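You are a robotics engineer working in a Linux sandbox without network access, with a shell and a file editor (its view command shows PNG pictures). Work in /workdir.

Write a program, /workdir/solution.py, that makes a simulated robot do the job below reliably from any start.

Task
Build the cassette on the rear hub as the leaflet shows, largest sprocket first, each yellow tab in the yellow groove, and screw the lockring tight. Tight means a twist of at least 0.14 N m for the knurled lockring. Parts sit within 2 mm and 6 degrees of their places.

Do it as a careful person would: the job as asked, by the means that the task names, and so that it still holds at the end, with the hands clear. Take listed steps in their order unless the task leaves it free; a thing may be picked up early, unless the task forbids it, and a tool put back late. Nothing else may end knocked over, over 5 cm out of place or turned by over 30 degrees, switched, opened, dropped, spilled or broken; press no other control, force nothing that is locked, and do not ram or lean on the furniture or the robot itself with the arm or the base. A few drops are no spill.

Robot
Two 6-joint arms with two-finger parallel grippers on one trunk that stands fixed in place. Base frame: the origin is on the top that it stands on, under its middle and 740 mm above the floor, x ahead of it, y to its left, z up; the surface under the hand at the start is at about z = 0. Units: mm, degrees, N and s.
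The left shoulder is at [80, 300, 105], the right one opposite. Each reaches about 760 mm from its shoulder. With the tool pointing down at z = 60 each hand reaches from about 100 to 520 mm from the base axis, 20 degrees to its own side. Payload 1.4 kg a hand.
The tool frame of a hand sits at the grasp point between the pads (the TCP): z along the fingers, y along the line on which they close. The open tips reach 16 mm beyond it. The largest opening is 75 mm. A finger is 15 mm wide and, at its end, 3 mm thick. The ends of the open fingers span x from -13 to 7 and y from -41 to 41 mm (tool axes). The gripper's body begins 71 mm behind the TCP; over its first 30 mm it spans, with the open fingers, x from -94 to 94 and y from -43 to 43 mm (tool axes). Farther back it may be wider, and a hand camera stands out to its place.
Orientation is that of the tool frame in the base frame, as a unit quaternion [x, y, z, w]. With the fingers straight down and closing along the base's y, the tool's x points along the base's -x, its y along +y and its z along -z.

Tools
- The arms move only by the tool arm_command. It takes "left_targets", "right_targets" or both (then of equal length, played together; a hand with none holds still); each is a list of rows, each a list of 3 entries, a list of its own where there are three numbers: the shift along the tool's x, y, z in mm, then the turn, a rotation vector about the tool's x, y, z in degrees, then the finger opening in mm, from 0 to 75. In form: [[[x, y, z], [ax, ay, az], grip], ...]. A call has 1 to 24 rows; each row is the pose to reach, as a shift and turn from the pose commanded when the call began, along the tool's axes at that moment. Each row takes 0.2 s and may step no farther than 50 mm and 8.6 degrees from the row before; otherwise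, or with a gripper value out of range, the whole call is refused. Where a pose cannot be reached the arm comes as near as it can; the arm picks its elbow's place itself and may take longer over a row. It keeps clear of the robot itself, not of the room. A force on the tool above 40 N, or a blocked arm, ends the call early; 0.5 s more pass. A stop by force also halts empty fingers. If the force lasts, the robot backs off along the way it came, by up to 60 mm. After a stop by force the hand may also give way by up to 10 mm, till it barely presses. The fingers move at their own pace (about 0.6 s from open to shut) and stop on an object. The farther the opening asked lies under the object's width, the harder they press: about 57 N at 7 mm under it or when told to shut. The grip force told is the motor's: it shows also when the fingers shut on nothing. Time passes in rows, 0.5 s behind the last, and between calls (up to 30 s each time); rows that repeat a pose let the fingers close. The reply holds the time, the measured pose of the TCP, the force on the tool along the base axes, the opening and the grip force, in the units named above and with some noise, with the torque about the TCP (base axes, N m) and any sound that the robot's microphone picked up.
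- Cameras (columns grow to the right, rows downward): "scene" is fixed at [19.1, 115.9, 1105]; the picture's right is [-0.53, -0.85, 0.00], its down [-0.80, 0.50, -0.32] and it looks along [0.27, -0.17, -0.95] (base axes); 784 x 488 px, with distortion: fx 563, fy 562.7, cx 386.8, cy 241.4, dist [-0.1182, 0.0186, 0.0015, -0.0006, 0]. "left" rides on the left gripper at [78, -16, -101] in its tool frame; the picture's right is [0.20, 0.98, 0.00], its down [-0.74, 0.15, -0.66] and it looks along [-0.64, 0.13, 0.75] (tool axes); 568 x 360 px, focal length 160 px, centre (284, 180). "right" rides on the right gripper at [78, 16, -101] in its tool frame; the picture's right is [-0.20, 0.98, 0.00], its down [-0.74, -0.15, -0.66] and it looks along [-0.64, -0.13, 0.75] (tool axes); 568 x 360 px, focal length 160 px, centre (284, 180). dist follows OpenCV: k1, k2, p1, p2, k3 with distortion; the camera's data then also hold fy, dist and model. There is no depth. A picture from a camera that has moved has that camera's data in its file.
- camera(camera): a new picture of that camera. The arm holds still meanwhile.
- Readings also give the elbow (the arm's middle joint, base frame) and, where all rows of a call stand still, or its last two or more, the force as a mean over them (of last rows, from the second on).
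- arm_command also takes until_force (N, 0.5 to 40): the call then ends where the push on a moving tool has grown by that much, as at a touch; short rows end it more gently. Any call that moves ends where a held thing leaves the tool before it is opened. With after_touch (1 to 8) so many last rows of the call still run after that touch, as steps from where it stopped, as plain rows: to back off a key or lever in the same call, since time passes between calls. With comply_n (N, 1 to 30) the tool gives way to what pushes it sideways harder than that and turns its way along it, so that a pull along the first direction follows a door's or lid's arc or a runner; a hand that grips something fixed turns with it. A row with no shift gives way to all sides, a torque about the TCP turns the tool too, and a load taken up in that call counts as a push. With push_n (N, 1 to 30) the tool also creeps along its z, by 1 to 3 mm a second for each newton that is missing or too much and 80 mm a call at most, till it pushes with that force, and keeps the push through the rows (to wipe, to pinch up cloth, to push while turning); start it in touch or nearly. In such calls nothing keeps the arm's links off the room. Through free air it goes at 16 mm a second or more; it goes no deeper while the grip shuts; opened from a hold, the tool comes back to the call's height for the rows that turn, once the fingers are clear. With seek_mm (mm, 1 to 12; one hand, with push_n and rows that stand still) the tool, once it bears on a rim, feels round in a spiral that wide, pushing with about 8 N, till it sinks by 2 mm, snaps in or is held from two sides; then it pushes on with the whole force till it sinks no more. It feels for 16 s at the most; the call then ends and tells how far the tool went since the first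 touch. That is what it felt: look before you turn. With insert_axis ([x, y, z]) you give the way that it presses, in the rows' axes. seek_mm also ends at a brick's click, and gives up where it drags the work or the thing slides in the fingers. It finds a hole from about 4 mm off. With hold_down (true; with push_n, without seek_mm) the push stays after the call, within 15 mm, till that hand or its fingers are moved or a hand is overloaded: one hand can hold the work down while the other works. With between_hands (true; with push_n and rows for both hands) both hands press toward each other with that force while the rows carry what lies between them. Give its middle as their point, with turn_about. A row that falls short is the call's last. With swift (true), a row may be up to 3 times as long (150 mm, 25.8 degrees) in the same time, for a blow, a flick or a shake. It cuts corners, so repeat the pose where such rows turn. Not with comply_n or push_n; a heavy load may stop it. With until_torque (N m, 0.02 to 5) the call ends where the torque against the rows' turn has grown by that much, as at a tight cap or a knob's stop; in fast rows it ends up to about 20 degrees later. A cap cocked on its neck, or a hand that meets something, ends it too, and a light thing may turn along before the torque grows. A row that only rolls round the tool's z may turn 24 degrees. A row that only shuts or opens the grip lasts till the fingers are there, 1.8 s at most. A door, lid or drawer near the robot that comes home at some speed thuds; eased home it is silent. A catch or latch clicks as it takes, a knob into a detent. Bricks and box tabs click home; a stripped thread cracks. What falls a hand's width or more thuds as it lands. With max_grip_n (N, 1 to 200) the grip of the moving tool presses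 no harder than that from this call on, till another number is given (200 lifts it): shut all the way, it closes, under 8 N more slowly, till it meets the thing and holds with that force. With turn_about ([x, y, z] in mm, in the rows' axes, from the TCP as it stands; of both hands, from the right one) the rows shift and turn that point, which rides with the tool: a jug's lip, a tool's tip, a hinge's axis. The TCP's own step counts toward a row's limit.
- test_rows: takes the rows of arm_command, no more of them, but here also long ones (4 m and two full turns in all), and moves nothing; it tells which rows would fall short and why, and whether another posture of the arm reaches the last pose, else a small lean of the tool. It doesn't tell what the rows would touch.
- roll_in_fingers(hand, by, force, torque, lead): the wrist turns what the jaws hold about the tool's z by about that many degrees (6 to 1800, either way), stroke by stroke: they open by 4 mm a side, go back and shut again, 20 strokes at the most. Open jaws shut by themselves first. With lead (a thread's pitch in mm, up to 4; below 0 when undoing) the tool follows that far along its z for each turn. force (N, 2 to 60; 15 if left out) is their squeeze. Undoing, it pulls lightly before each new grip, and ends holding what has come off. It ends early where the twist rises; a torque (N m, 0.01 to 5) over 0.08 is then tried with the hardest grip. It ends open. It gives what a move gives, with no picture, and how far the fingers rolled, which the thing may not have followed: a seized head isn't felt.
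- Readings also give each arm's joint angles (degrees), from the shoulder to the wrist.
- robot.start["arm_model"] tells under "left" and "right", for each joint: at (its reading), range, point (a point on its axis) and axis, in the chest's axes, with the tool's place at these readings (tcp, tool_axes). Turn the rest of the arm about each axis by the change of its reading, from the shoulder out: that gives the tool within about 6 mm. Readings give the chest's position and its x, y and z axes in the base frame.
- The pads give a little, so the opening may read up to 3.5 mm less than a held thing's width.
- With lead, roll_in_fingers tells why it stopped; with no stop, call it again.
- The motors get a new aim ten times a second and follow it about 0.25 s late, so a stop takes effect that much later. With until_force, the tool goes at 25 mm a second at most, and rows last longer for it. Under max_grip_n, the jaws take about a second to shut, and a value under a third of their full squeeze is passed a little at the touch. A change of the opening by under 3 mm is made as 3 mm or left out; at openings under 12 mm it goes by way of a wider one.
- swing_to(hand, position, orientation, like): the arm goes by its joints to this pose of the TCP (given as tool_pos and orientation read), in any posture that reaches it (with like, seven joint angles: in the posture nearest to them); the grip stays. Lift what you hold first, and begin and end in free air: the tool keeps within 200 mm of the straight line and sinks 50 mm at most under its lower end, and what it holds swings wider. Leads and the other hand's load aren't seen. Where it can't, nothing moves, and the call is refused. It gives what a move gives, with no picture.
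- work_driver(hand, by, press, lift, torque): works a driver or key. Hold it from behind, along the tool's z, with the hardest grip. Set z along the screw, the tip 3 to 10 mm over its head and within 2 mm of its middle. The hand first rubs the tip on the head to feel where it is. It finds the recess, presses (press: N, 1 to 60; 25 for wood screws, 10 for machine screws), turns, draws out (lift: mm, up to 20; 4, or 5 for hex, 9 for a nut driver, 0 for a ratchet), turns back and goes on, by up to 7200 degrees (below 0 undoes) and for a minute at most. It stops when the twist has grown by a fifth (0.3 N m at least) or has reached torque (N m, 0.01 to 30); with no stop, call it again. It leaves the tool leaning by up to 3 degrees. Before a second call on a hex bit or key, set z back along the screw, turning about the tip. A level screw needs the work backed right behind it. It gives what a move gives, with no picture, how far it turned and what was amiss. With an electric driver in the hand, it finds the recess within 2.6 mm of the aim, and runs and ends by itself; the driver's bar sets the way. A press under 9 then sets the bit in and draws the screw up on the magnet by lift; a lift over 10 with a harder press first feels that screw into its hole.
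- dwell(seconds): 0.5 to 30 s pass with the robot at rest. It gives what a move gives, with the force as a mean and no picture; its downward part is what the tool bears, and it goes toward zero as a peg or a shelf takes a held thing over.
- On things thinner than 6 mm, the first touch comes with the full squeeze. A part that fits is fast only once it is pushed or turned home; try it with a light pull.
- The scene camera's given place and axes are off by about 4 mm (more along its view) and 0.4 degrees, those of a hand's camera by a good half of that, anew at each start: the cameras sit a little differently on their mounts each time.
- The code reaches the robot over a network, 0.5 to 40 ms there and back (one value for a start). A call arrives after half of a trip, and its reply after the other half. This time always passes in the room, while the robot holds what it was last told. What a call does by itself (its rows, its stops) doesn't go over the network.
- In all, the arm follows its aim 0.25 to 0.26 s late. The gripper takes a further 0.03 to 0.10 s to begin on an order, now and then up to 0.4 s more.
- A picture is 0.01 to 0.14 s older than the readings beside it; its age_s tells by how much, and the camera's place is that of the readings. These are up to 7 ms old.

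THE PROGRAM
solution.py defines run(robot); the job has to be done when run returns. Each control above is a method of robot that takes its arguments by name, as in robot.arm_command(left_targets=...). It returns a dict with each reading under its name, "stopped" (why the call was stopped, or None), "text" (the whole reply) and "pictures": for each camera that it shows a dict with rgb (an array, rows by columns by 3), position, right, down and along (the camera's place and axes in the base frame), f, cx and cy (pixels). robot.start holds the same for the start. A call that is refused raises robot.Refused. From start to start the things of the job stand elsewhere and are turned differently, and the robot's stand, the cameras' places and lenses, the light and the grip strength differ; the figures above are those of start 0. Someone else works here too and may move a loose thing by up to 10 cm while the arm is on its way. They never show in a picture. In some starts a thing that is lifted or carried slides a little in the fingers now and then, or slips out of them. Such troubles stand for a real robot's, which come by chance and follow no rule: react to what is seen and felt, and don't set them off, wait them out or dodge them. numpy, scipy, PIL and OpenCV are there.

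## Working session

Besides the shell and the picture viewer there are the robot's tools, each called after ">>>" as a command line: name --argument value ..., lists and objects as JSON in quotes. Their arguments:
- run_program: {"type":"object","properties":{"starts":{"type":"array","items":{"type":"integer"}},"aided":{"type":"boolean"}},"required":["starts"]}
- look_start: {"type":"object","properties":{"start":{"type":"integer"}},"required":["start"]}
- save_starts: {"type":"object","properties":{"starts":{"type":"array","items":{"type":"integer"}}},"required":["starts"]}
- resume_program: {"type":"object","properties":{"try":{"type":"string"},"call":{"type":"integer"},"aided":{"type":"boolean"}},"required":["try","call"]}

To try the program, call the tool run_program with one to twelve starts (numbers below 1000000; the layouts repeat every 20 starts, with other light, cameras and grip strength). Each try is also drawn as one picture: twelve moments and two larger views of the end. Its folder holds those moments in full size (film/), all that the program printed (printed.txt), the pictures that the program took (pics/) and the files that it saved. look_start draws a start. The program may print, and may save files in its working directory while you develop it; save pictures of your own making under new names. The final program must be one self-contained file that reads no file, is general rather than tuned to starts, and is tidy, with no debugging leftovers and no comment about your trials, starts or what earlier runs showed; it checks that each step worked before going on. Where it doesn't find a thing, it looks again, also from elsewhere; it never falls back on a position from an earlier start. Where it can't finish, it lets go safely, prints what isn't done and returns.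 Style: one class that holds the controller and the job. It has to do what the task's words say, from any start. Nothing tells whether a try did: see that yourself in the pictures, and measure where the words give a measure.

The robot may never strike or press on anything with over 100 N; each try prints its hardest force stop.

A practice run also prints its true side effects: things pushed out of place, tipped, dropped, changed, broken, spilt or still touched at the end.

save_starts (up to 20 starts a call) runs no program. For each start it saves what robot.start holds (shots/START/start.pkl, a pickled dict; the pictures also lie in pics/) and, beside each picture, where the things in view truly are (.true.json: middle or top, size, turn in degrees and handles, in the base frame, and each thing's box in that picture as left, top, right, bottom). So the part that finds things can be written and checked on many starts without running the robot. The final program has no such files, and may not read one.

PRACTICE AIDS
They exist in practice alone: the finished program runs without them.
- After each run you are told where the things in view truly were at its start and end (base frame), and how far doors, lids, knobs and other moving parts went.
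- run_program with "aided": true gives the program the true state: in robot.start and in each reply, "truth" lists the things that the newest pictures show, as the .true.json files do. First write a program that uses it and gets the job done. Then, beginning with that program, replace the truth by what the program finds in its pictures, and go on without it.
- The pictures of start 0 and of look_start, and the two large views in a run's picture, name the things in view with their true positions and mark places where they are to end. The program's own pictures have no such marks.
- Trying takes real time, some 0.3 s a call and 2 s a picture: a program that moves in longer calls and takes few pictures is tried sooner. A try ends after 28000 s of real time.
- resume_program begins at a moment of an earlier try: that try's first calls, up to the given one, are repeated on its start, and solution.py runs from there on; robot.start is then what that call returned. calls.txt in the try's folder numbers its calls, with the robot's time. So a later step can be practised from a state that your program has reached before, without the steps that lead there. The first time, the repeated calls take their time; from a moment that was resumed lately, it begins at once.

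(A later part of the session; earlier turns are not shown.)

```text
truly, at the end (base frame, mm): twenty eight tooth sprocket middle [350.0, -130.0, 106.0], turned -90.0 degrees; twenty six tooth sprocket middle [351.0, -130.0, 110.0], turned -90.0 degrees; twenty four tooth sprocket middle [351.0, -130.0, 114.0], turned -90.0 degrees; twenty two tooth sprocket middle [351.0, -130.0, 119.0], turned -91.0 degrees; twenty tooth sprocket middle [351.0, -130.0, 123.0], turned -90.0 degrees; cassette spacer middle [351.0, -131.0, 125.0], turned -39.0 degrees; eighteen tooth sprocket middle [351.0, -130.0, 127.0], turned -90.0 degrees; cassette spacer middle [351.0, -130.0, 129.0], turned -20.0 degrees; sixteen tooth sprocket middle [351.0, -130.0, 131.0], turned -90.0 degrees; cassette spacer middle [351.0, -131.0, 133.0], turned -89.0 degrees; fourteen tooth sprocket middle [351.0, -130.0, 136.0], turned -89.0 degrees; twelve tooth sprocket middle [351.0, -130.0, 139.0], turned -89.0 degrees; knurled lockring middle [351.0, -130.0, 144.0], turned 153.0 degrees; rear hub middle [351.0, -130.0, 79.0], turned -90.0 degrees; cassette board middle [350.0, -130.0, 8.0], turned -90.0 degrees; green lead middle [286.0, -760.0, 3.0]
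138 s: the 28-tooth sprocket is in its place.
182 s: the spacer is in its place.
234 s: the 26-tooth sprocket is in its place.
266 s: the spacer is in its place.
316 s: the 24-tooth sprocket is in its place.
349 s: the spacer is in its place.
411 s: the 22-tooth sprocket is in its place.
442 s: the spacer is in its place.
487 s: the 20-tooth sprocket is in its place.
531 s: the spacer is in its place.
567 s: the 18-tooth sprocket is in its place.
609 s: the spacer is in its place.
652 s: the 16-tooth sprocket is in its place.
682 s: the spacer is in its place.
724 s: the 14-tooth sprocket is in its place.
765 s: the 12-tooth sprocket is in its place.
1161 s: the lockring is in its place.
The cassette is built and the lockring is tight.

start 224: the program ran to its end; ended at 1136 s after 841 calls; force stops 0; side effects: none; picture: runs/063_start224/film.png
truly, at the start (base frame, mm): twenty eight tooth sprocket middle [375.0, 285.0, 17.0], turned -82.0 degrees; cassette spacer middle [176.0, 194.0, 17.0], turned -90.0 degrees; twenty six tooth sprocket middle [378.0, -348.0, 17.0], turned -104.0 degrees; cassette spacer middle [176.0, 119.0, 17.0], turned -90.0 degrees; twenty four tooth sprocket middle [385.0, 140.0, 17.0], turned -85.0 degrees; cassette spacer middle [176.0, 44.0, 17.0], turned -90.0 degrees; twenty two tooth sprocket middle [388.0, -210.0, 17.0], turned -73.0 degrees; cassette spacer middle [176.0, -31.0, 17.0], turned -90.0 degrees; twenty tooth sprocket middle [235.0, 300.0, 17.0], turned -99.0 degrees; cassette spacer middle [176.0, -106.0, 17.0], turned -90.0 degrees; eighteen tooth sprocket middle [245.0, -365.0, 17.0], turned -78.0 degrees; cassette spacer middle [176.0, -181.0, 17.0], turned -90.0 degrees; sixteen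 tooth sprocket middle [260.0, 185.0, 17.0], turned -96.0 degrees; cassette spacer middle [176.0, -256.0, 17.0], turned -90.0 degrees; fourteen tooth sprocket middle [270.0, -258.0, 17.0], turned -106.0 degrees; twelve tooth sprocket middle [270.0, 92.0, 18.0], turned -80.0 degrees
truly, at the end (base frame, mm): twenty eight tooth sprocket middle [301.0, -30.0, 106.0], turned -90.0 degrees; twenty six tooth sprocket middle [301.0, -30.0, 110.0], turned -90.0 degrees; twenty four tooth sprocket middle [301.0, -30.0, 114.0], turned -90.0 degrees; twenty two tooth sprocket middle [301.0, -30.0, 119.0], turned -90.0 degrees; twenty tooth sprocket middle [301.0, -30.0, 123.0], turned -90.0 degrees; eighteen tooth sprocket middle [301.0, -30.0, 127.0], turned -90.0 degrees; sixteen tooth sprocket middle [301.0, -30.0, 131.0], turned -90.0 degrees; fourteen tooth sprocket middle [301.0, -30.0, 136.0], turned -89.0 degrees; twelve tooth sprocket middle [301.0, -30.0, 139.0], turned -89.0 degrees; knurled lockring middle [301.0, -30.0, 144.0], turned 132.0 degrees; green plug middle [352.0, -630.0, 7.0], turned -90.0 degrees; green lead middle [236.0, -660.0, 3.0]; green plug middle [352.0, -690.0, 7.0], turned -90.0 degrees; rear hub middle [301.0, -30.0, 79.0], turned -90.0 degrees; red plug middle [352.0, -754.0, 7.0], turned -90.0 degrees; cassette board middle [300.0, -30.0, 8.0], turned -90.0 degrees
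107 s: the 28-tooth sprocket is in its place.
152 s: the spacer is in its place.
193 s: the 26-tooth sprocket is in its place.
237 s: the spacer is in its place.
268 s: the 24-tooth sprocket is in its place.
306 s: the spacer is in its place.
361 s: the 22-tooth sprocket is in its place.
393 s: the spacer is in its place.
443 s: the 20-tooth sprocket is in its place.
480 s: the spacer is in its place.
520 s: the 18-tooth sprocket is in its place.
553 s: the spacer is in its place.
617 s: the 16-tooth sprocket is in its place.
621 s: trouble with the spacer: the way was blocked.
662 s: the spacer is in its place.
699 s: the 14-tooth sprocket is in its place.
736 s: the 12-tooth sprocket is in its place.
1128 s: the lockring is in its place.
The cassette is built and the lockring is tight.

start 225: the program ran to its end; ended at 1848 s after 1328 calls; force stops 0; side effects: none; picture: runs/063_start225/film.png
truly, at the start (base frame, mm): twenty eight tooth sprocket middle [425.0, 235.0, 17.0], turned -82.0 degrees; cassette spacer middle [226.0, 144.0, 17.0], turned -90.0 degrees; twenty six tooth sprocket middle [428.0, -398.0, 17.0], turned -104.0 degrees; cassette spacer middle [226.0, 69.0, 17.0], turned -90.0 degrees; twenty four tooth sprocket middle [435.0, 90.0, 17.0], turned -85.0 degrees; cassette spacer middle [226.0, -6.0, 17.0], turned -90.0 degrees; twenty two tooth sprocket middle [438.0, -260.0, 17.0], turned -73.0 degrees; cassette spacer middle [226.0, -81.0, 17.0], turned -90.0 degrees; twenty tooth sprocket middle [285.0, 250.0, 17.0], turned -99.0 degrees; cassette spacer middle [226.0, -156.0, 17.0], turned -90.0 degrees; eighteen tooth sprocket middle [295.0, -415.0, 17.0], turned -78.0 degrees; cassette spacer middle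 [226.0, -231.0, 17.0], turned -90.0 degrees; sixteen tooth sprocket middle [310.0, 135.0, 17.0], turned -96.0 degrees; cassette spacer middle [226.0, -306.0, 17.0], turned -90.0 degrees; fourteen tooth sprocket middle [320.0, -308.0, 17.0], turned -106.0 degrees; twelve tooth sprocket middle [320.0, 42.0, 18.0], turned -80.0 degrees
truly, at the end (base frame, mm): twenty eight tooth sprocket middle [352.0, -80.0, 106.0], turned -90.0 degrees; twenty six tooth sprocket middle [353.0, -80.0, 110.0], turned -90.0 degrees; twenty four tooth sprocket middle [352.0, -80.0, 114.0], turned -90.0 degrees; twenty two tooth sprocket middle [352.0, -80.0, 119.0], turned -90.0 degrees; twenty tooth sprocket middle [352.0, -80.0, 123.0], turned -90.0 degrees; cassette spacer middle [352.0, -80.0, 125.0], turned -92.0 degrees; eighteen tooth sprocket middle [352.0, -80.0, 127.0], turned -90.0 degrees; cassette spacer middle [353.0, -80.0, 129.0], turned -45.0 degrees; sixteen tooth sprocket middle [352.0, -80.0, 131.0], turned -90.0 degrees; cassette spacer middle [353.0, -80.0, 133.0], turned -16.0 degrees; fourteen tooth sprocket middle [353.0, -80.0, 136.0], turned -89.0 degrees; twelve tooth sprocket middle [353.0, -80.0, 139.0], turned -89.0 degrees; knurled lockring middle [353.0, -80.0, 144.0], turned -35.0 degrees; green lead middle [286.0, -710.0, 3.0]; rear hub middle [353.0, -80.0, 79.0], turned -90.0 degrees; cassette board middle [351.0, -80.0, 8.0], turned -90.0 degrees
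182 s: trouble with the 28-tooth sprocket: it did not go onto the splines.
298 s: trouble with the 28-tooth sprocket: it did not go onto the splines.
543 s: trouble with the 28-tooth sprocket: it did not go onto the splines.
598 s: the 28-tooth sprocket is in its place.
642 s: the spacer is in its place.
707 s: the 26-tooth sprocket is in its place.
744 s: the spacer is in its place.
789 s: the 24-tooth sprocket is in its place.
827 s: the spacer is in its place.
897 s: the 22-tooth sprocket is in its place.
928 s: the spacer is in its place.
989 s: the 20-tooth sprocket is in its place.
1031 s: the spacer is in its place.
1120 s: trouble with the 18-tooth sprocket: it did not go onto the splines.
1186 s: the 18-tooth sprocket is in its place.
1218 s: the spacer is in its place.
1265 s: the 16-tooth sprocket is in its place.
1338 s: trouble with the spacer: it did not go onto the splines.
1386 s: the spacer is in its place.
1424 s: the 14-tooth sprocket is in its place.
1459 s: the 12-tooth sprocket is in its place.
1840 s: the lockring is in its place.
The cassette is built and the lockring is tight.

start 226: the program ran to its end; ended at 1585 s after 1190 calls; force stops 0; side effects: none; picture: runs/063_start226/film.png
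truly, at the start (base frame, mm): twenty eight tooth sprocket middle [425.0, 235.0, 17.0], turned -82.0 degrees; cassette spacer middle [226.0, 144.0, 17.0], turned -90.0 degrees; twenty six tooth sprocket middle [428.0, -398.0, 17.0], turned -104.0 degrees; cassette spacer middle [226.0, 69.0, 17.0], turned -90.0 degrees; twenty four tooth sprocket middle [435.0, 90.0, 17.0], turned -85.0 degrees; cassette spacer middle [226.0, -6.0, 17.0], turned -90.0 degrees; twenty two tooth sprocket middle [438.0, -260.0, 17.0], turned -73.0 degrees; cassette spacer middle [226.0, -81.0, 17.0], turned -90.0 degrees; twenty tooth sprocket middle [285.0, 250.0, 17.0], turned -99.0 degrees; cassette spacer middle [226.0, -156.0, 17.0], turned -90.0 degrees; eighteen tooth sprocket middle [295.0, -415.0, 17.0], turned -78.0 degrees; cassette spacer middle [226.0, -231.0, 17.0], turned -90.0 degrees; sixteen tooth sprocket middle [310.0, 135.0, 17.0], turned -96.0 degrees; cassette spacer middle [226.0, -306.0, 17.0], turned -90.0 degrees; fourteen tooth sprocket middle [320.0, -308.0, 17.0], turned -106.0 degrees; twelve tooth sprocket middle [320.0, 42.0, 18.0], turned -80.0 degrees
truly, at the end (base frame, mm): twenty eight tooth sprocket middle [352.0, -80.0, 106.0], turned -90.0 degrees; twenty six tooth sprocket middle [352.0, -80.0, 110.0], turned -90.0 degrees; twenty four tooth sprocket middle [352.0, -80.0, 114.0], turned -90.0 degrees; twenty two tooth sprocket middle [352.0, -80.0, 119.0], turned -90.0 degrees; twenty tooth sprocket middle [352.0, -80.0, 123.0], turned -90.0 degrees; eighteen tooth sprocket middle [352.0, -80.0, 127.0], turned -90.0 degrees; sixteen tooth sprocket middle [352.0, -80.0, 131.0], turned -90.0 degrees; cassette spacer middle [352.0, -80.0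, 133.0], turned -23.0 degrees; fourteen tooth sprocket middle [352.0, -80.0, 136.0], turned -89.0 degrees; twelve tooth sprocket middle [352.0, -80.0, 139.0], turned -89.0 degrees; knurled lockring middle [352.0, -80.0, 144.0], turned 103.0 degrees; green lead middle [286.0, -710.0, 3.0]; green plug middle [402.0, -680.0, 7.0], turned -90.0 degrees; rear hub middle [352.0, -80.0, 79.0], turned -90.0 degrees; cassette board middle [351.0, -80.0, 8.0], turned -90.0 degrees; green plug middle [402.0, -740.0, 7.0], turned -90.0 degrees
169 s: trouble with the 28-tooth sprocket: it did not go onto the splines.
199 s: trouble with the 28-tooth sprocket: it slipped out of the fingers.
309 s: trouble with the 28-tooth sprocket: it did not go onto the splines.
368 s: the 28-tooth sprocket is in its place.
417 s: the spacer is in its place.
459 s: the 26-tooth sprocket is in its place.
493 s: the spacer is in its place.
536 s: the 24-tooth sprocket is in its place.
577 s: the spacer is in its place.
628 s: the 22-tooth sprocket is in its place.
664 s: the spacer is in its place.
709 s: the 20-tooth sprocket is in its place.
749 s: the spacer is in its place.
789 s: the 18-tooth sprocket is in its place.
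830 s: the spacer is in its place.
899 s: trouble with the 16-tooth sprocket: the grip was not good.
924 s: trouble with the 16-tooth sprocket: it was not where it had been seen.
978 s: the 16-tooth sprocket is in its place.
1016 s: the spacer is in its place.
1060 s: the 14-tooth sprocket is in its place.
1098 s: the 12-tooth sprocket is in its place.
1578 s: the lockring is in its place.
The cassette is built and the lockring is tight.

start 227: the program ran to its end; ended at 1253 s after 894 calls; force stops 0; side effects: none; picture: runs/063_start227/film.png
truly, at the start (base frame, mm): twenty eight tooth sprocket middle [425.0, 235.0, 17.0], turned -82.0 degrees; cassette spacer middle [226.0, 144.0, 17.0], turned -90.0 degrees; twenty six tooth sprocket middle [428.0, -398.0, 17.0], turned -104.0 degrees; cassette spacer middle [226.0, 69.0, 17.0], turned -90.0 degrees; twenty four tooth sprocket middle [435.0, 90.0, 17.0], turned -85.0 degrees; cassette spacer middle [226.0, -6.0, 17.0], turned -90.0 degrees; twenty two tooth sprocket middle [438.0, -260.0, 17.0], turned -73.0 degrees; cassette spacer middle [226.0, -81.0, 17.0], turned -90.0 degrees; twenty tooth sprocket middle [285.0, 250.0, 17.0], turned -99.0 degrees; cassette spacer middle [226.0, -156.0, 17.0], turned -90.0 degrees; eighteen tooth sprocket middle [295.0, -415.0, 17.0], turned -78.0 degrees; cassette spacer middle [226.0, -231.0, 17.0], turned -90.0 degrees; sixteen tooth sprocket middle [310.0, 135.0, 17.0], turned -96.0 degrees; cassette spacer middle [226.0, -306.0, 17.0], turned -90.0 degrees; fourteen tooth sprocket middle [320.0, -308.0, 17.0], turned -106.0 degrees; twelve tooth sprocket middle [320.0, 42.0, 18.0], turned -80.0 degrees
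truly, at the end (base frame, mm): twenty eight tooth sprocket middle [352.0, -81.0, 106.0], turned -90.0 degrees; twenty six tooth sprocket middle [352.0, -80.0, 110.0], turned -90.0 degrees; twenty four tooth sprocket middle [352.0, -81.0, 114.0], turned -90.0 degrees; twenty two tooth sprocket middle [352.0, -81.0, 119.0], turned -90.0 degrees; twenty tooth sprocket middle [352.0, -80.0, 123.0], turned -90.0 degrees; cassette spacer middle [352.0, -81.0, 125.0], turned -93.0 degrees; eighteen tooth sprocket middle [352.0, -80.0, 127.0], turned -90.0 degrees; cassette spacer middle [353.0, -81.0, 129.0], turned -52.0 degrees; sixteen tooth sprocket middle [352.0, -80.0, 131.0], turned -90.0 degrees; cassette spacer middle [353.0, -81.0, 133.0], turned -23.0 degrees; fourteen tooth sprocket middle [352.0, -80.0, 136.0], turned -89.0 degrees; twelve tooth sprocket middle [352.0, -80.0, 139.0], turned -89.0 degrees; knurled lockring middle [352.0, -80.0, 144.0], turned -166.0 degrees; green lead middle [286.0, -710.0, 3.0]; green plug middle [402.0, -680.0, 7.0], turned -90.0 degrees; rear hub middle [352.0, -80.0, 79.0], turned -90.0 degrees
154 s: trouble with the 28-tooth sprocket: it did not go onto the splines.
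227 s: the 28-tooth sprocket is in its place.
285 s: the spacer is in its place.
328 s: the 26-tooth sprocket is in its place.
365 s: the spacer is in its place.
411 s: the 24-tooth sprocket is in its place.
449 s: the spacer is in its place.
488 s: the 22-tooth sprocket is in its place.
520 s: the spacer is in its place.
587 s: the 20-tooth sprocket is in its place.
628 s: the spacer is in its place.
672 s: the 18-tooth sprocket is in its place.
703 s: the spacer is in its place.
746 s: the 16-tooth sprocket is in its place.
778 s: the spacer is in its place.
817 s: the 14-tooth sprocket is in its place.
865 s: the 12-tooth sprocket is in its place.
1246 s: the lockring is in its place.
The cassette is built and the lockring is tight.

start 232: the program ran to its end; ended at 1900 s after 1215 calls; force stops 0; side effects: none; picture: runs/063_start232/film.png
truly, at the start (base frame, mm): twenty eight tooth sprocket middle [425.0, 235.0, 17.0], turned -82.0 degrees; cassette spacer middle [226.0, 144.0, 17.0], turned -90.0 degrees; twenty six tooth sprocket middle [428.0, -398.0, 17.0], turned -104.0 degrees; cassette spacer middle [226.0, 69.0, 17.0], turned -90.0 degrees; twenty four tooth sprocket middle [435.0, 90.0, 17.0], turned -85.0 degrees; cassette spacer middle [226.0, -6.0, 17.0], turned -90.0 degrees; twenty two tooth sprocket middle [438.0, -260.0, 17.0], turned -73.0 degrees; cassette spacer middle [226.0, -81.0, 17.0], turned -90.0 degrees; twenty tooth sprocket middle [285.0, 250.0, 17.0], turned -99.0 degrees; cassette spacer middle [226.0, -156.0, 17.0], turned -90.0 degrees; eighteen tooth sprocket middle [295.0, -415.0, 17.0], turned -78.0 degrees; cassette spacer middle [226.0, -231.0, 17.0], turned -90.0 degrees; sixteen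 tooth sprocket middle [310.0, 135.0, 17.0], turned -96.0 degrees; cassette spacer middle [226.0, -306.0, 17.0], turned -90.0 degrees; fourteen tooth sprocket middle [320.0, -308.0, 17.0], turned -106.0 degrees; twelve tooth sprocket middle [320.0, 42.0, 18.0], turned -80.0 degrees
truly, at the end (base frame, mm): twenty eight tooth sprocket middle [352.0, -80.0, 106.0], turned -90.0 degrees; twenty six tooth sprocket middle [352.0, -80.0, 110.0], turned -90.0 degrees; twenty four tooth sprocket middle [352.0, -80.0, 114.0], turned -90.0 degrees; twenty two tooth sprocket middle [352.0, -80.0, 119.0], turned -90.0 degrees; twenty tooth sprocket middle [352.0, -80.0, 123.0], turned -90.0 degrees; eighteen tooth sprocket middle [352.0, -80.0, 127.0], turned -90.0 degrees; sixteen tooth sprocket middle [352.0, -80.0, 131.0], turned -90.0 degrees; cassette spacer middle [352.0, -80.0, 134.0], turned -11.0 degrees; fourteen tooth sprocket middle [304.0, -210.0, 22.0], turned -87.0 degrees; twelve tooth sprocket middle [304.0, -210.0, 25.0], turned -87.0 degrees; knurled lockring middle [303.0, -208.0, 15.0], turned 163.0 degrees; green lead middle [286.0, -710.0, 3.0]; rear hub middle [352.0, -80.0, 79.0], turned -90.0 degrees; cassette board middle [351.0, -80.0, 8.0], turned -90.0 degrees
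159 s: trouble with the 28-tooth sprocket: it did not go onto the splines.
216 s: the 28-tooth sprocket is in its place.
262 s: the spacer is in its place.
297 s: the 26-tooth sprocket is in its place.
328 s: the spacer is in its place.
368 s: the 24-tooth sprocket is in its place.
405 s: the spacer is in its place.
564 s: the 22-tooth sprocket is in its place.
595 s: the spacer is in its place.
635 s: the 20-tooth sprocket is in its place.
676 s: the spacer is in its place.
711 s: the 18-tooth sprocket is in its place.
745 s: the spacer is in its place.
798 s: the 16-tooth sprocket is in its place.
833 s: the spacer is in its place.
873 s: the 14-tooth sprocket is in its place.
914 s: the 12-tooth sprocket is in its place.
966 s: trouble with the lockring: it was not where it had been seen.
1100 s: trouble with the lockring: it was not found.
1233 s: trouble with the lockring: it was not found.
1366 s: trouble with the lockring: it was not found.
1499 s: trouble with the lockring: it was not found.
1632 s: trouble with the lockring: it was not found.
1764 s: trouble with the lockring: it was not found.
1896 s: trouble with the lockring: it was not found.
Not done: the lockring and all that comes after it. The lockring is not tight.

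start 233: the program ran to its end; ended at 1237 s after 877 calls; force stops 0; side effects: none; picture: runs/063_start233/film.png
truly, at the start (base frame, mm): twenty eight tooth sprocket middle [375.0, 135.0, 17.0], turned -82.0 degrees; cassette spacer middle [176.0, 44.0, 17.0], turned -90.0 degrees; twenty six tooth sprocket middle [378.0, -498.0, 17.0], turned -104.0 degrees; cassette spacer middle [176.0, -31.0, 17.0], turned -90.0 degrees; twenty four tooth sprocket middle [385.0, -10.0, 17.0], turned -85.0 degrees; cassette spacer middle [176.0, -106.0, 17.0], turned -90.0 degrees; twenty two tooth sprocket middle [388.0, -360.0, 17.0], turned -73.0 degrees; cassette spacer middle [176.0, -181.0, 17.0], turned -90.0 degrees; twenty tooth sprocket middle [235.0, 150.0, 17.0], turned -99.0 degrees; cassette spacer middle [176.0, -256.0, 17.0], turned -90.0 degrees; eighteen tooth sprocket middle [245.0, -515.0, 17.0], turned -78.0 degrees; cassette spacer middle [176.0, -331.0, 17.0], turned -90.0 degrees; sixteen tooth sprocket middle [260.0, 35.0, 17.0], turned -96.0 degrees; cassette spacer middle [176.0, -406.0, 17.0], turned -90.0 degrees; fourteen tooth sprocket middle [270.0, -408.0, 17.0], turned -106.0 degrees; twelve tooth sprocket middle [270.0, -58.0, 18.0], turned -80.0 degrees
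truly, at the end (base frame, mm): twenty eight tooth sprocket middle [301.0, -181.0, 106.0], turned -90.0 degrees; twenty six tooth sprocket middle [301.0, -180.0, 110.0], turned -90.0 degrees; twenty four tooth sprocket middle [301.0, -181.0, 114.0], turned -90.0 degrees; twenty two tooth sprocket middle [301.0, -181.0, 119.0], turned -90.0 degrees; twenty tooth sprocket middle [301.0, -181.0, 123.0], turned -90.0 degrees; eighteen tooth sprocket middle [301.0, -181.0, 127.0], turned -90.0 degrees; sixteen tooth sprocket middle [301.0, -181.0, 131.0], turned -90.0 degrees; cassette spacer middle [301.0, -181.0, 133.0], turned -75.0 degrees; fourteen tooth sprocket middle [301.0, -181.0, 136.0], turned -90.0 degrees; twelve tooth sprocket middle [301.0, -181.0, 139.0], turned -90.0 degrees; knurled lockring middle [301.0, -181.0, 144.0], turned -12.0 degrees; rear hub middle [301.0, -181.0, 79.0], turned -90.0 degrees; cassette board middle [300.0, -180.0, 8.0], turned -90.0 degrees; cassette leaflet middle [575.0, -180.0, 133.0], turned -90.0 degrees; green plug middle [352.0, -780.0, 7.0], turned -90.0 degrees; green lead middle [236.0, -810.0, 3.0]
135 s: trouble with the 28-tooth sprocket: the grip was not good.
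182 s: trouble with the 28-tooth sprocket: it has slid in the fingers.
255 s: the 28-tooth sprocket is in its place.
287 s: the spacer is in its place.
331 s: the 26-tooth sprocket is in its place.
364 s: the spacer is in its place.
397 s: the 24-tooth sprocket is in its place.
428 s: the spacer is in its place.
462 s: the 22-tooth sprocket is in its place.
493 s: the spacer is in its place.
532 s: the 20-tooth sprocket is in its place.
569 s: the spacer is in its place.
610 s: the 18-tooth sprocket is in its place.
647 s: the spacer is in its place.
663 s: trouble with the 16-tooth sprocket: it slipped out of the fingers.
748 s: the 16-tooth sprocket is in its place.
782 s: the spacer is in its place.
821 s: the 14-tooth sprocket is in its place.
858 s: the 12-tooth sprocket is in its place.
1231 s: the lockring is in its place.
The cassette is built and the lockring is tight.

start 237: the program ran to its end; ended at 1409 s after 1002 calls; force stops 0; side effects: none; picture: runs/063_start237/film.png
truly, at the start (base frame, mm): twenty eight tooth sprocket middle [425.0, 285.0, 17.0], turned -82.0 degrees; cassette spacer middle [226.0, 194.0, 17.0], turned -90.0 degrees; twenty six tooth sprocket middle [428.0, -348.0, 17.0], turned -104.0 degrees; cassette spacer middle [226.0, 119.0, 17.0], turned -90.0 degrees; twenty four tooth sprocket middle [435.0, 140.0, 17.0], turned -85.0 degrees; cassette spacer middle [226.0, 44.0, 17.0], turned -90.0 degrees; twenty two tooth sprocket middle [438.0, -210.0, 17.0], turned -73.0 degrees; cassette spacer middle [226.0, -31.0, 17.0], turned -90.0 degrees; twenty tooth sprocket middle [285.0, 300.0, 17.0], turned -99.0 degrees; cassette spacer middle [226.0, -106.0, 17.0], turned -90.0 degrees; eighteen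 tooth sprocket middle [295.0, -365.0, 17.0], turned -78.0 degrees; cassette spacer middle [226.0, -181.0, 17.0], turned -90.0 degrees; sixteen tooth sprocket middle [310.0, 185.0, 17.0], turned -96.0 degrees; cassette spacer middle [226.0, -256.0, 17.0], turned -90.0 degrees; fourteen tooth sprocket middle [320.0, -258.0, 17.0], turned -106.0 degrees; twelve tooth sprocket middle [320.0, 92.0, 18.0], turned -80.0 degrees
truly, at the end (base frame, mm): twenty eight tooth sprocket middle [352.0, -30.0, 106.0], turned -90.0 degrees; twenty six tooth sprocket middle [352.0, -30.0, 110.0], turned -90.0 degrees; twenty four tooth sprocket middle [352.0, -30.0, 114.0], turned -90.0 degrees; twenty two tooth sprocket middle [352.0, -30.0, 119.0], turned -90.0 degrees; twenty tooth sprocket middle [352.0, -30.0, 123.0], turned -90.0 degrees; eighteen tooth sprocket middle [352.0, -30.0, 127.0], turned -90.0 degrees; sixteen tooth sprocket middle [352.0, -30.0, 131.0], turned -90.0 degrees; fourteen tooth sprocket middle [352.0, -30.0, 135.0], turned -89.0 degrees; twelve tooth sprocket middle [352.0, -30.0, 139.0], turned -89.0 degrees; knurled lockring middle [352.0, -30.0, 144.0], turned -16.0 degrees; green lead middle [286.0, -660.0, 3.0]; green plug middle [402.0, -630.0, 7.0], turned -90.0 degrees; green plug middle [402.0, -690.0, 7.0], turned -90.0 degrees; rear hub middle [352.0, -30.0, 79.0], turned -90.0 degrees; red lead middle [286.0, -784.0, 3.0]; red plug middle [402.0, -754.0, 7.0], turned -90.0 degrees
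146 s: the 28-tooth sprocket is in its place.
181 s: the spacer is in its place.
246 s: the 26-tooth sprocket is in its place.
314 s: the spacer is in its place.
384 s: the 24-tooth sprocket is in its place.
418 s: the spacer is in its place.
472 s: the 22-tooth sprocket is in its place.
506 s: the spacer is in its place.
551 s: the 20-tooth sprocket is in its place.
588 s: the spacer is in its place.
632 s: the 18-tooth sprocket is in its place.
665 s: the spacer is in its place.
714 s: the 16-tooth sprocket is in its place.
751 s: the spacer is in its place.
791 s: the 14-tooth sprocket is in its place.
909 s: trouble with the 12-tooth sprocket: it did not go onto the splines.
963 s: the 12-tooth sprocket is in its place.
1402 s: the lockring is in its place.
The cassette is built and the lockring is tight.

start 238: the program ran to its end; ended at 1183 s after 838 calls; force stops 0; side effects: none; picture: runs/063_start238/film.png
truly, at the start (base frame, mm): twenty eight tooth sprocket middle [375.0, 285.0, 17.0], turned -82.0 degrees; cassette spacer middle [176.0, 194.0, 17.0], turned -90.0 degrees; twenty six tooth sprocket middle [378.0, -348.0, 17.0], turned -104.0 degrees; cassette spacer middle [176.0, 119.0, 17.0], turned -90.0 degrees; twenty four tooth sprocket middle [385.0, 140.0, 17.0], turned -85.0 degrees; cassette spacer middle [176.0, 44.0, 17.0], turned -90.0 degrees; twenty two tooth sprocket middle [388.0, -210.0, 17.0], turned -73.0 degrees; cassette spacer middle [176.0, -31.0, 17.0], turned -90.0 degrees; twenty tooth sprocket middle [235.0, 300.0, 17.0], turned -99.0 degrees; cassette spacer middle [176.0, -106.0, 17.0], turned -90.0 degrees; eighteen tooth sprocket middle [245.0, -365.0, 17.0], turned -78.0 degrees;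 cassette spacer middle [176.0, -181.0, 17.0], turned -90.0 degrees; sixteen tooth sprocket middle [260.0, 185.0, 17.0], turned -96.0 degrees; cassette spacer middle [176.0, -256.0, 17.0], turned -90.0 degrees; fourteen tooth sprocket middle [270.0, -258.0, 17.0], turned -106.0 degrees; twelve tooth sprocket middle [270.0, 92.0, 18.0], turned -80.0 degrees
truly, at the end (base frame, mm): twenty eight tooth sprocket middle [301.0, -31.0, 106.0], turned -90.0 degrees; twenty six tooth sprocket middle [301.0, -30.0, 110.0], turned -90.0 degrees; twenty four tooth sprocket middle [301.0, -30.0, 114.0], turned -90.0 degrees; twenty two tooth sprocket middle [301.0, -30.0, 119.0], turned -90.0 degrees; twenty tooth sprocket middle [301.0, -30.0, 123.0], turned -90.0 degrees; eighteen tooth sprocket middle [301.0, -30.0, 127.0], turned -90.0 degrees; sixteen tooth sprocket middle [301.0, -30.0, 131.0], turned -90.0 degrees; fourteen tooth sprocket middle [301.0, -30.0, 136.0], turned -89.0 degrees; twelve tooth sprocket middle [301.0, -30.0, 139.0], turned -89.0 degrees; knurled lockring middle [301.0, -30.0, 144.0], turned 83.0 degrees; green lead middle [236.0, -660.0, 3.0]; green plug middle [352.0, -630.0, 7.0], turned -90.0 degrees; green plug middle [352.0, -690.0, 7.0], turned -90.0 degrees; red lead middle [236.0, -784.0, 3.0]; rear hub middle [301.0, -30.0, 79.0], turned -90.0 degrees; cassette board middle [300.0, -30.0, 8.0], turned -90.0 degrees
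129 s: the 28-tooth sprocket is in its place.
180 s: the spacer is in its place.
217 s: the 26-tooth sprocket is in its place.
258 s: the spacer is in its place.
298 s: the 24-tooth sprocket is in its place.
331 s: the spacer is in its place.
378 s: the 22-tooth sprocket is in its place.
412 s: the spacer is in its place.
461 s: the 20-tooth sprocket is in its place.
500 s: the spacer is in its place.
535 s: the 18-tooth sprocket is in its place.
571 s: the spacer is in its place.
633 s: the 16-tooth sprocket is in its place.
671 s: the spacer is in its place.
713 s: the 14-tooth sprocket is in its place.
763 s: the 12-tooth sprocket is in its place.
1176 s: the lockring is in its place.
The cassette is built and the lockring is tight.
```

```bash
cd /workdir; cat tmp/p.py; awk '$2>795 && $2<975' runs/063_start232/calls.txt | awk '{printf "%s:%s:%s  ", $1,$2,substr($4,1,3)}'; python tmp/p.py 63 232 845 970 0.55 5
```

```text
# p.py run start t0 t1 [scale] [cols] [box]: the program's own pictures between two robot times
import sys,glob,json,cv2,numpy as np,re
run,st,t0,t1=int(sys.argv[1]),int(sys.argv[2]),float(sys.argv[3]),float(sys.argv[4]); sc=float(sys.argv[5]) if len(sys.argv)>5 else .6; cols=int(sys.argv[6]) if len(sys.argv)>6 else 4
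box=[int(v) for v in sys.argv[7].split(',')] if len(sys.argv)>7 else [0,0,568,360]
d='runs/%03d_start%d/'%(run,st); C=[l.split() for l in open(d+'calls.txt')]; cam=[(int(c[0]),float(c[1])) for c in C if c[3]=='camera']
F=sorted([f for f in glob.glob(d+'pics/*.png') if '/000_' not in f],key=lambda f:int(f.split('/')[-1].split('_')[0])); assert len(F)==len(cam),(len(F),len(cam))
ims=[]
for f,(n,t) in zip(F,cam):
    if t0<=t<=t1 and (K:=globals().get("K",-1)+1)%int(__import__("os").environ.get("EVERY",1))==0:
        j=json.load(open(f[:-3]+'json')); im=cv2.resize(cv2.imread(f)[box[1]:box[3],box[0]:box[2]],None,fx=sc,fy=sc,interpolation=cv2.INTER_CUBIC if sc>1 else cv2.INTER_AREA)
        cv2.putText(im,'%d %.0fs %s'%(n,t,f.split('/')[-1][:-4]),(3,14),0,.45,(0,255,255),1); ims.append(im); print(n,t,f.split('/')[-1],np.round(j['position']))
while len(ims)%cols: ims.append(ims[0]*0)
cv2.imwrite('tmp/a.png',np.vstack([np.hstack(ims[i:i+cols]) for i in range(0,len(ims),cols)]))
586:796.5:arm  587:798.4:arm  588:798.4:cam  589:798.7:tes  590:803.2:arm  591:803.2:cam  592:804.7:arm  593:804.8:cam  594:806.0:arm  595:806.0:cam  596:806.9:arm  597:808.0:arm  598:809.2:arm  599:809.9:arm  600:811.8:arm  601:811.9:cam  602:813.3:arm  603:818.3:arm  604:819.8:arm  605:819.8:cam  606:821.4:arm  607:822.6:arm  608:822.6:cam  609:823.5:arm  610:824.8:arm  611:826.2:arm  612:827.5:arm  613:829.7:arm  614:829.7:cam  615:831.4:arm  616:833.2:arm  617:833.2:cam  618:833.4:tes  619:837.2:arm  620:837.2:cam  621:838.7:arm  622:838.8:cam  623:840.0:arm  624:840.0:cam  625:840.9:arm  626:842.9:arm  627:842.9:cam  628:844.4:arm  629:848.3:arm  630:849.9:arm  631:849.9:cam  632:851.5:arm  633:852.6:arm  634:852.6:cam  635:853.5:arm  636:854.9:arm  637:856.2:arm  638:857.6:arm  639:858.9:arm  640:861.1:arm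  641:862.6:arm  642:864.4:arm  643:864.4:cam  644:867.5:arm  645:867.6:cam  646:869.9:arm  647:870.0:cam  648:871.7:arm  649:873.4:arm  650:873.5:cam  651:873.8:tes  652:876.8:arm  653:876.8:cam  654:878.2:arm  655:878.3:cam  656:879.7:arm  657:879.7:cam  658:881.0:arm  659:881.7:arm  660:883.6:arm  661:883.7:cam  662:885.1:arm  663:888.7:arm  664:890.0:arm  665:890.0:cam  666:891.6:arm  667:892.7:arm  668:892.8:cam  669:893.7:arm  670:894.8:arm  671:896.0:arm  672:896.7:arm  673:898.0:arm  674:899.4:arm  675:901.5:arm  676:903.1:arm  677:904.8:arm  678:904.9:cam  679:908.0:arm  680:908.0:cam  681:910.4:arm  682:910.4:cam  683:911.9:arm  684:913.6:arm  685:913.7:cam  686:915.4:arm  687:915.4:tes  688:918.6:arm  689:918.6:cam  690:920.3:arm  691:920.3:cam  692:921.6:arm  693:921.6:cam  694:922.6:arm  695:923.8:arm  696:924.9:arm  697:926.1:arm  698:927.2:arm  699:928.3:arm  700:929.5:arm  701:930.6:arm  702:931.8:arm  703:932.9:arm  704:934.0:arm  705:935.2:arm  706:936.3:arm  707:937.5:arm  708:938.6:arm  709:940.4:arm  710:940.4:cam  711:942.2:arm  712:942.2:cam  713:943.5:arm  714:943.5:cam  715:944.8:arm  716:944.8:cam  717:946.0:arm  718:947.1:arm  719:948.3:arm  720:949.4:arm  721:950.6:arm  722:951.7:arm  723:952.9:arm  724:954.0:arm  725:955.1:arm  726:956.3:arm  727:957.4:arm  728:958.6:arm  729:959.7:arm  730:960.8:arm  731:962.6:arm  732:962.6:cam  733:964.5:arm  734:964.5:cam  735:965.7:arm  736:965.8:cam  737:965.9:cam  738:967.5:arm  739:971.9:arm  740:973.4:arm  631 849.9 685_right.png [ 232. -108.  236.]
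634 852.6 688_right.png [ 226. -108.  213.]
643 864.4 697_right.png [ 241. -105.  222.]
645 867.6 699_right.png [ 242. -108.  218.]
647 870.0 701_right.png [ 251. -102.  231.]
650 873.5 704_right.png [ 250. -102.  261.]
653 876.8 707_right.png [222.  24. 162.]
655 878.3 709_right.png [218.  24. 128.]
657 879.7 711_right.png [218.  23. 116.]
661 883.7 716_right.png [218.  24. 114.]
665 890.0 720_right.png [231. -86. 248.]
668 892.8 723_right.png [227. -88. 224.]
678 904.9 733_right.png [239. -85. 227.]
680 908.0 735_right.png [242. -83. 227.]
682 910.4 737_right.png [247. -82. 232.]
685 913.7 740_right.png [248. -80. 256.]
689 918.6 744_right.png [ 196. -212.  158.]
691 920.3 746_right.png [ 198. -212.  117.]
693 921.6 748_right.png [ 198. -214.  116.]
710 940.4 766_right.png [ 199. -214.  114.]
712 942.2 768_right.png [ 199. -214.  114.]
714 943.5 770_right.png [ 197. -215.  113.]
716 944.8 772_right.png [ 197. -215.  112.]
732 962.6 788_right.png [ 199. -214.  112.]
734 964.5 790_right.png [ 199. -214.  112.]
736 965.8 792_right.png [ 196. -217.  111.]
737 965.9 793_right.png [ 196. -217.  111.]
```

View /workdir/tmp/a.png

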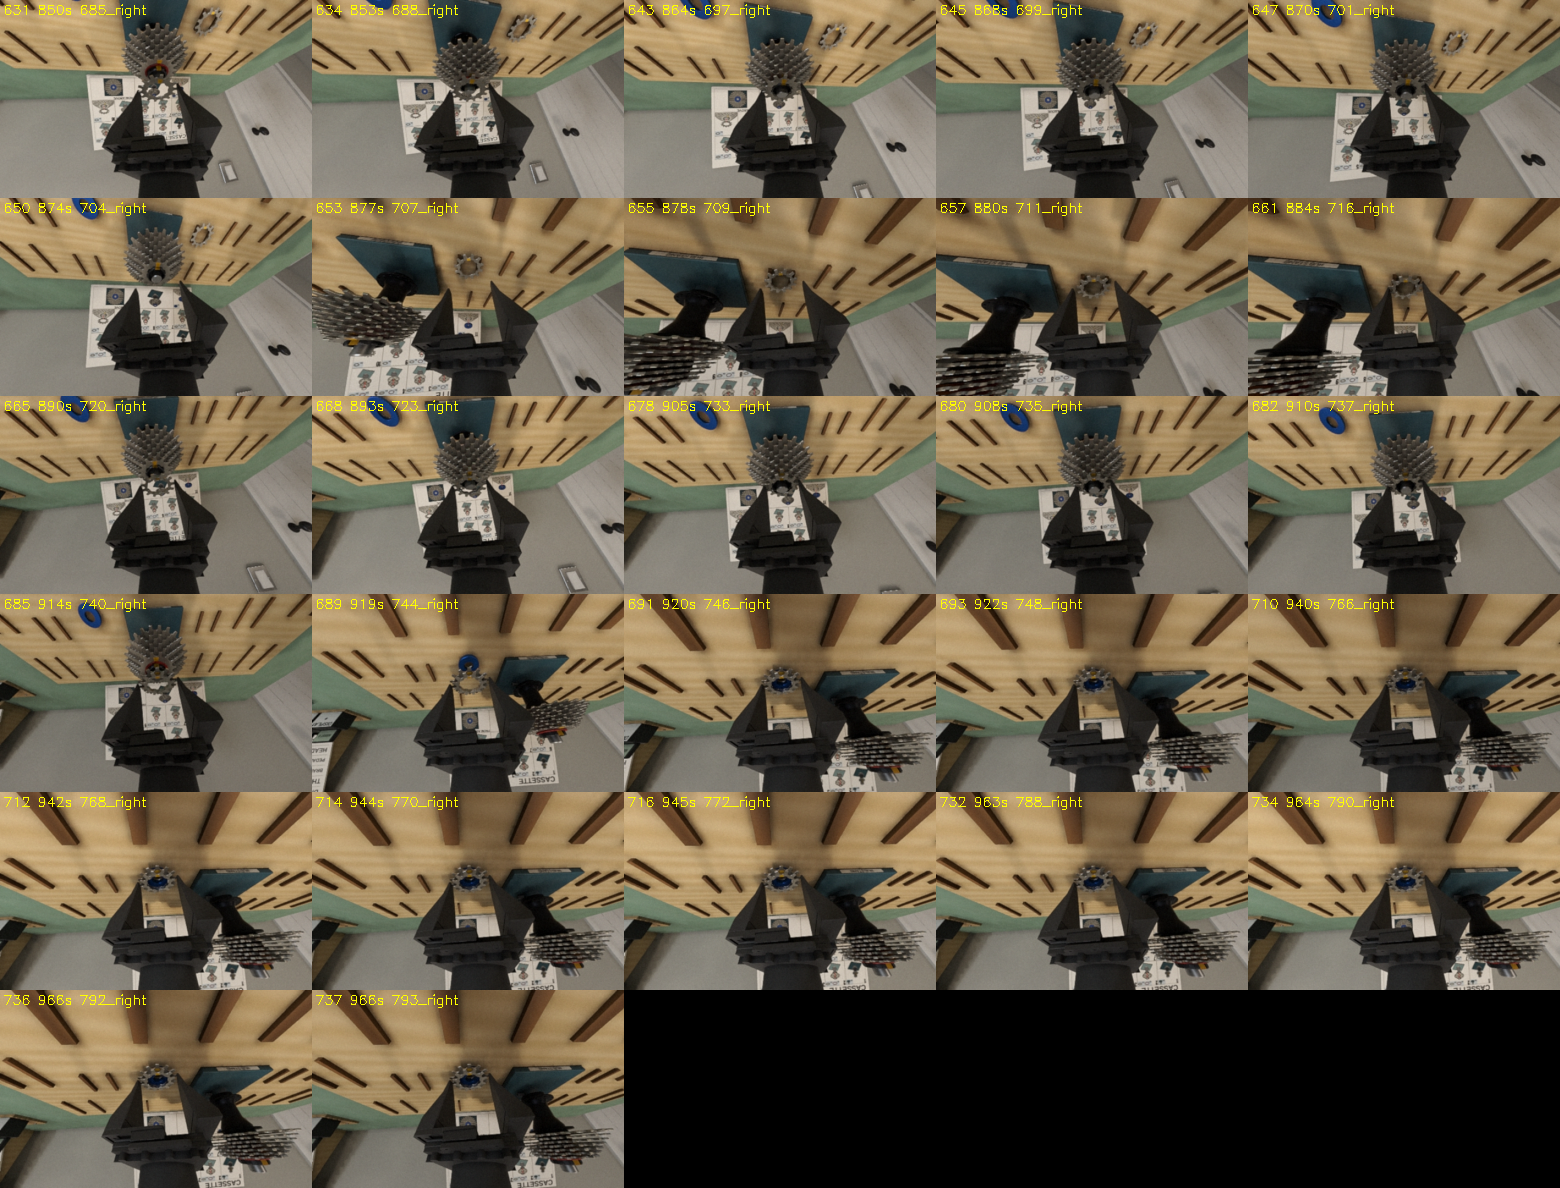

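```bash
cd /workdir; python tmp/p.py 63 232 890 919 3 3 200,50,370,220; sed -n 676,690p runs/063_start232/calls.txt; sed -n 1,352p src/vis.py | grep -n "def sprocket" -A40
```

```text
665 890.0 720_right.png [231. -86. 248.]
668 892.8 723_right.png [227. -88. 224.]
678 904.9 733_right.png [239. -85. 227.]
680 908.0 735_right.png [242. -83. 227.]
682 910.4 737_right.png [247. -82. 232.]
685 913.7 740_right.png [248. -80. 256.]
689 918.6 744_right.png [ 196. -212.  158.]
676 903.1 s arm_command
677 904.8 s arm_command
678 904.9 s camera
679 908.0 s arm_command
680 908.0 s camera
681 910.4 s arm_command
682 910.4 s camera
683 911.9 s arm_command
684 913.6 s arm_command
685 913.7 s camera
686 915.4 s arm_command
687 915.4 s test_rows
688 918.6 s arm_command
689 918.6 s camera
690 920.3 s arm_command
105:def sprocket(teeth, thick):
106-    """Its edges are the notches and tips of its teeth, the splines of its bore, its holes and its tab."""
107-    pitch = 6.4 / np.sin(np.pi / teeth)
108-    notch = arc(4, [115, 148, 180, 212, 245], METAL, x=pitch, out=-1, wall=1.8)
109-    rows = [moved(pose(az=90 + k * 360 / teeth), notch) for k in range(teeth)]
110-    rows += [moved(pose(az=90 + 180 / teeth), circle(pitch + 2.3, teeth, METAL, wall=1.8))]
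111-    rows += [arc(r, np.r_[first:330:40] + a, METAL, out=-1, wall=1.8)
112-             for r, first in ((16.1, 40), (17.4, 60)) for a in (-4, 4)]
113-    if teeth >= 20:
114-        hole = circle(min(5.2, pitch - 36.3), 10, METAL, x=pitch - 13.3, out=-1, wall=1.8)
115-        rows += [moved(pose(az=a), hole) for a in range(30, 360, 60)]
116-    rows += [moved(pose(az=9 * s), line((17, 0, 0), (min(26, pitch - 5), 0, 0), 5, (0, s, 0), YELLOW)) for s in (-1, 1)]
117-    return Bag(name=f'{teeth}-tooth sprocket', kind='sprocket', radius=pitch + 2, thick=thick, rest=16 + thick,
118-               edges=np.vstack(rows), colour=METAL, probes=[(pitch - 5.5, pitch + 4.5), (19.5, 12)])
119-
120-
121-def spacer():
122-    edges = np.vstack([circle(20.25, 60, RED, wall=2.5), circle(17.7, 60, RED, out=-1, wall=2.5)])
123-    return Bag(name='spacer', kind='spacer', radius=20.25, thick=2.5, rest=18.5, edges=edges, colour=RED,
124-               probes=[(19, 24), (19, 14)])
125-
126-
127-def lockring():
128-    edges = np.vstack([circle(19.2, 72, BLUE, wall=6.5), circle(8.6, 24, BLUE, out=-1, wall=6.5)])
129-    return Bag(name='lockring', kind='lockring', radius=19.2, thick=6.5, rest=20.7, edges=edges, colour=(-.4, 0, .4, 0),
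130-               probes=[(15, 25), (15, 25), (14, 3)])
131-
132-
133-def hub():
134-    """Its edges are its foot plate and its yellow groove. The origin is the top of the splines, x faces the groove."""
135-    side = line((59.75, -56, -121.3), (59.75, 56, -121.3), 24, (1, 0, 0), BLUE, wall=8.7)
136-    rows = [moved(pose(az=a), side) for a in (90, 180, 270)] + [side[[0, 1, 2, -3, -2, -1]]]
137-    rows += [line((15.8, 3.9 * s, -35), (15.8, 3.9 * s, -1), 12, (0, s, 0), YELLOW) for s in (-1, 1)]
138-    rows += [line((r, -2.8, z), (r, 2.8, z), 8, (0, 0, s), YELLOW) for r, z, s in ((15, .3, 1), (15.8, -36.6, -1))]
139-    return Bag(name='hub', kind='hub', radius=85, thick=121.3, rest=140.8, edges=np.vstack(rows),
140-               colour=(-.4, .1, .3, 0), probes=[(54, 88), (45, 88)])
141-
142-
143-def finger_corners(width, side):
144-    """The corners of a finger's outline, in the tool."""
145-    corners = (6.2, 0, 15), (-5.6, 0, 14.3), (-36.4, 0, -28.4), (7.4, 2.2, 14.5), (8.9, 6.3, -14.5), (9.8, 21.6, -53.9)
```

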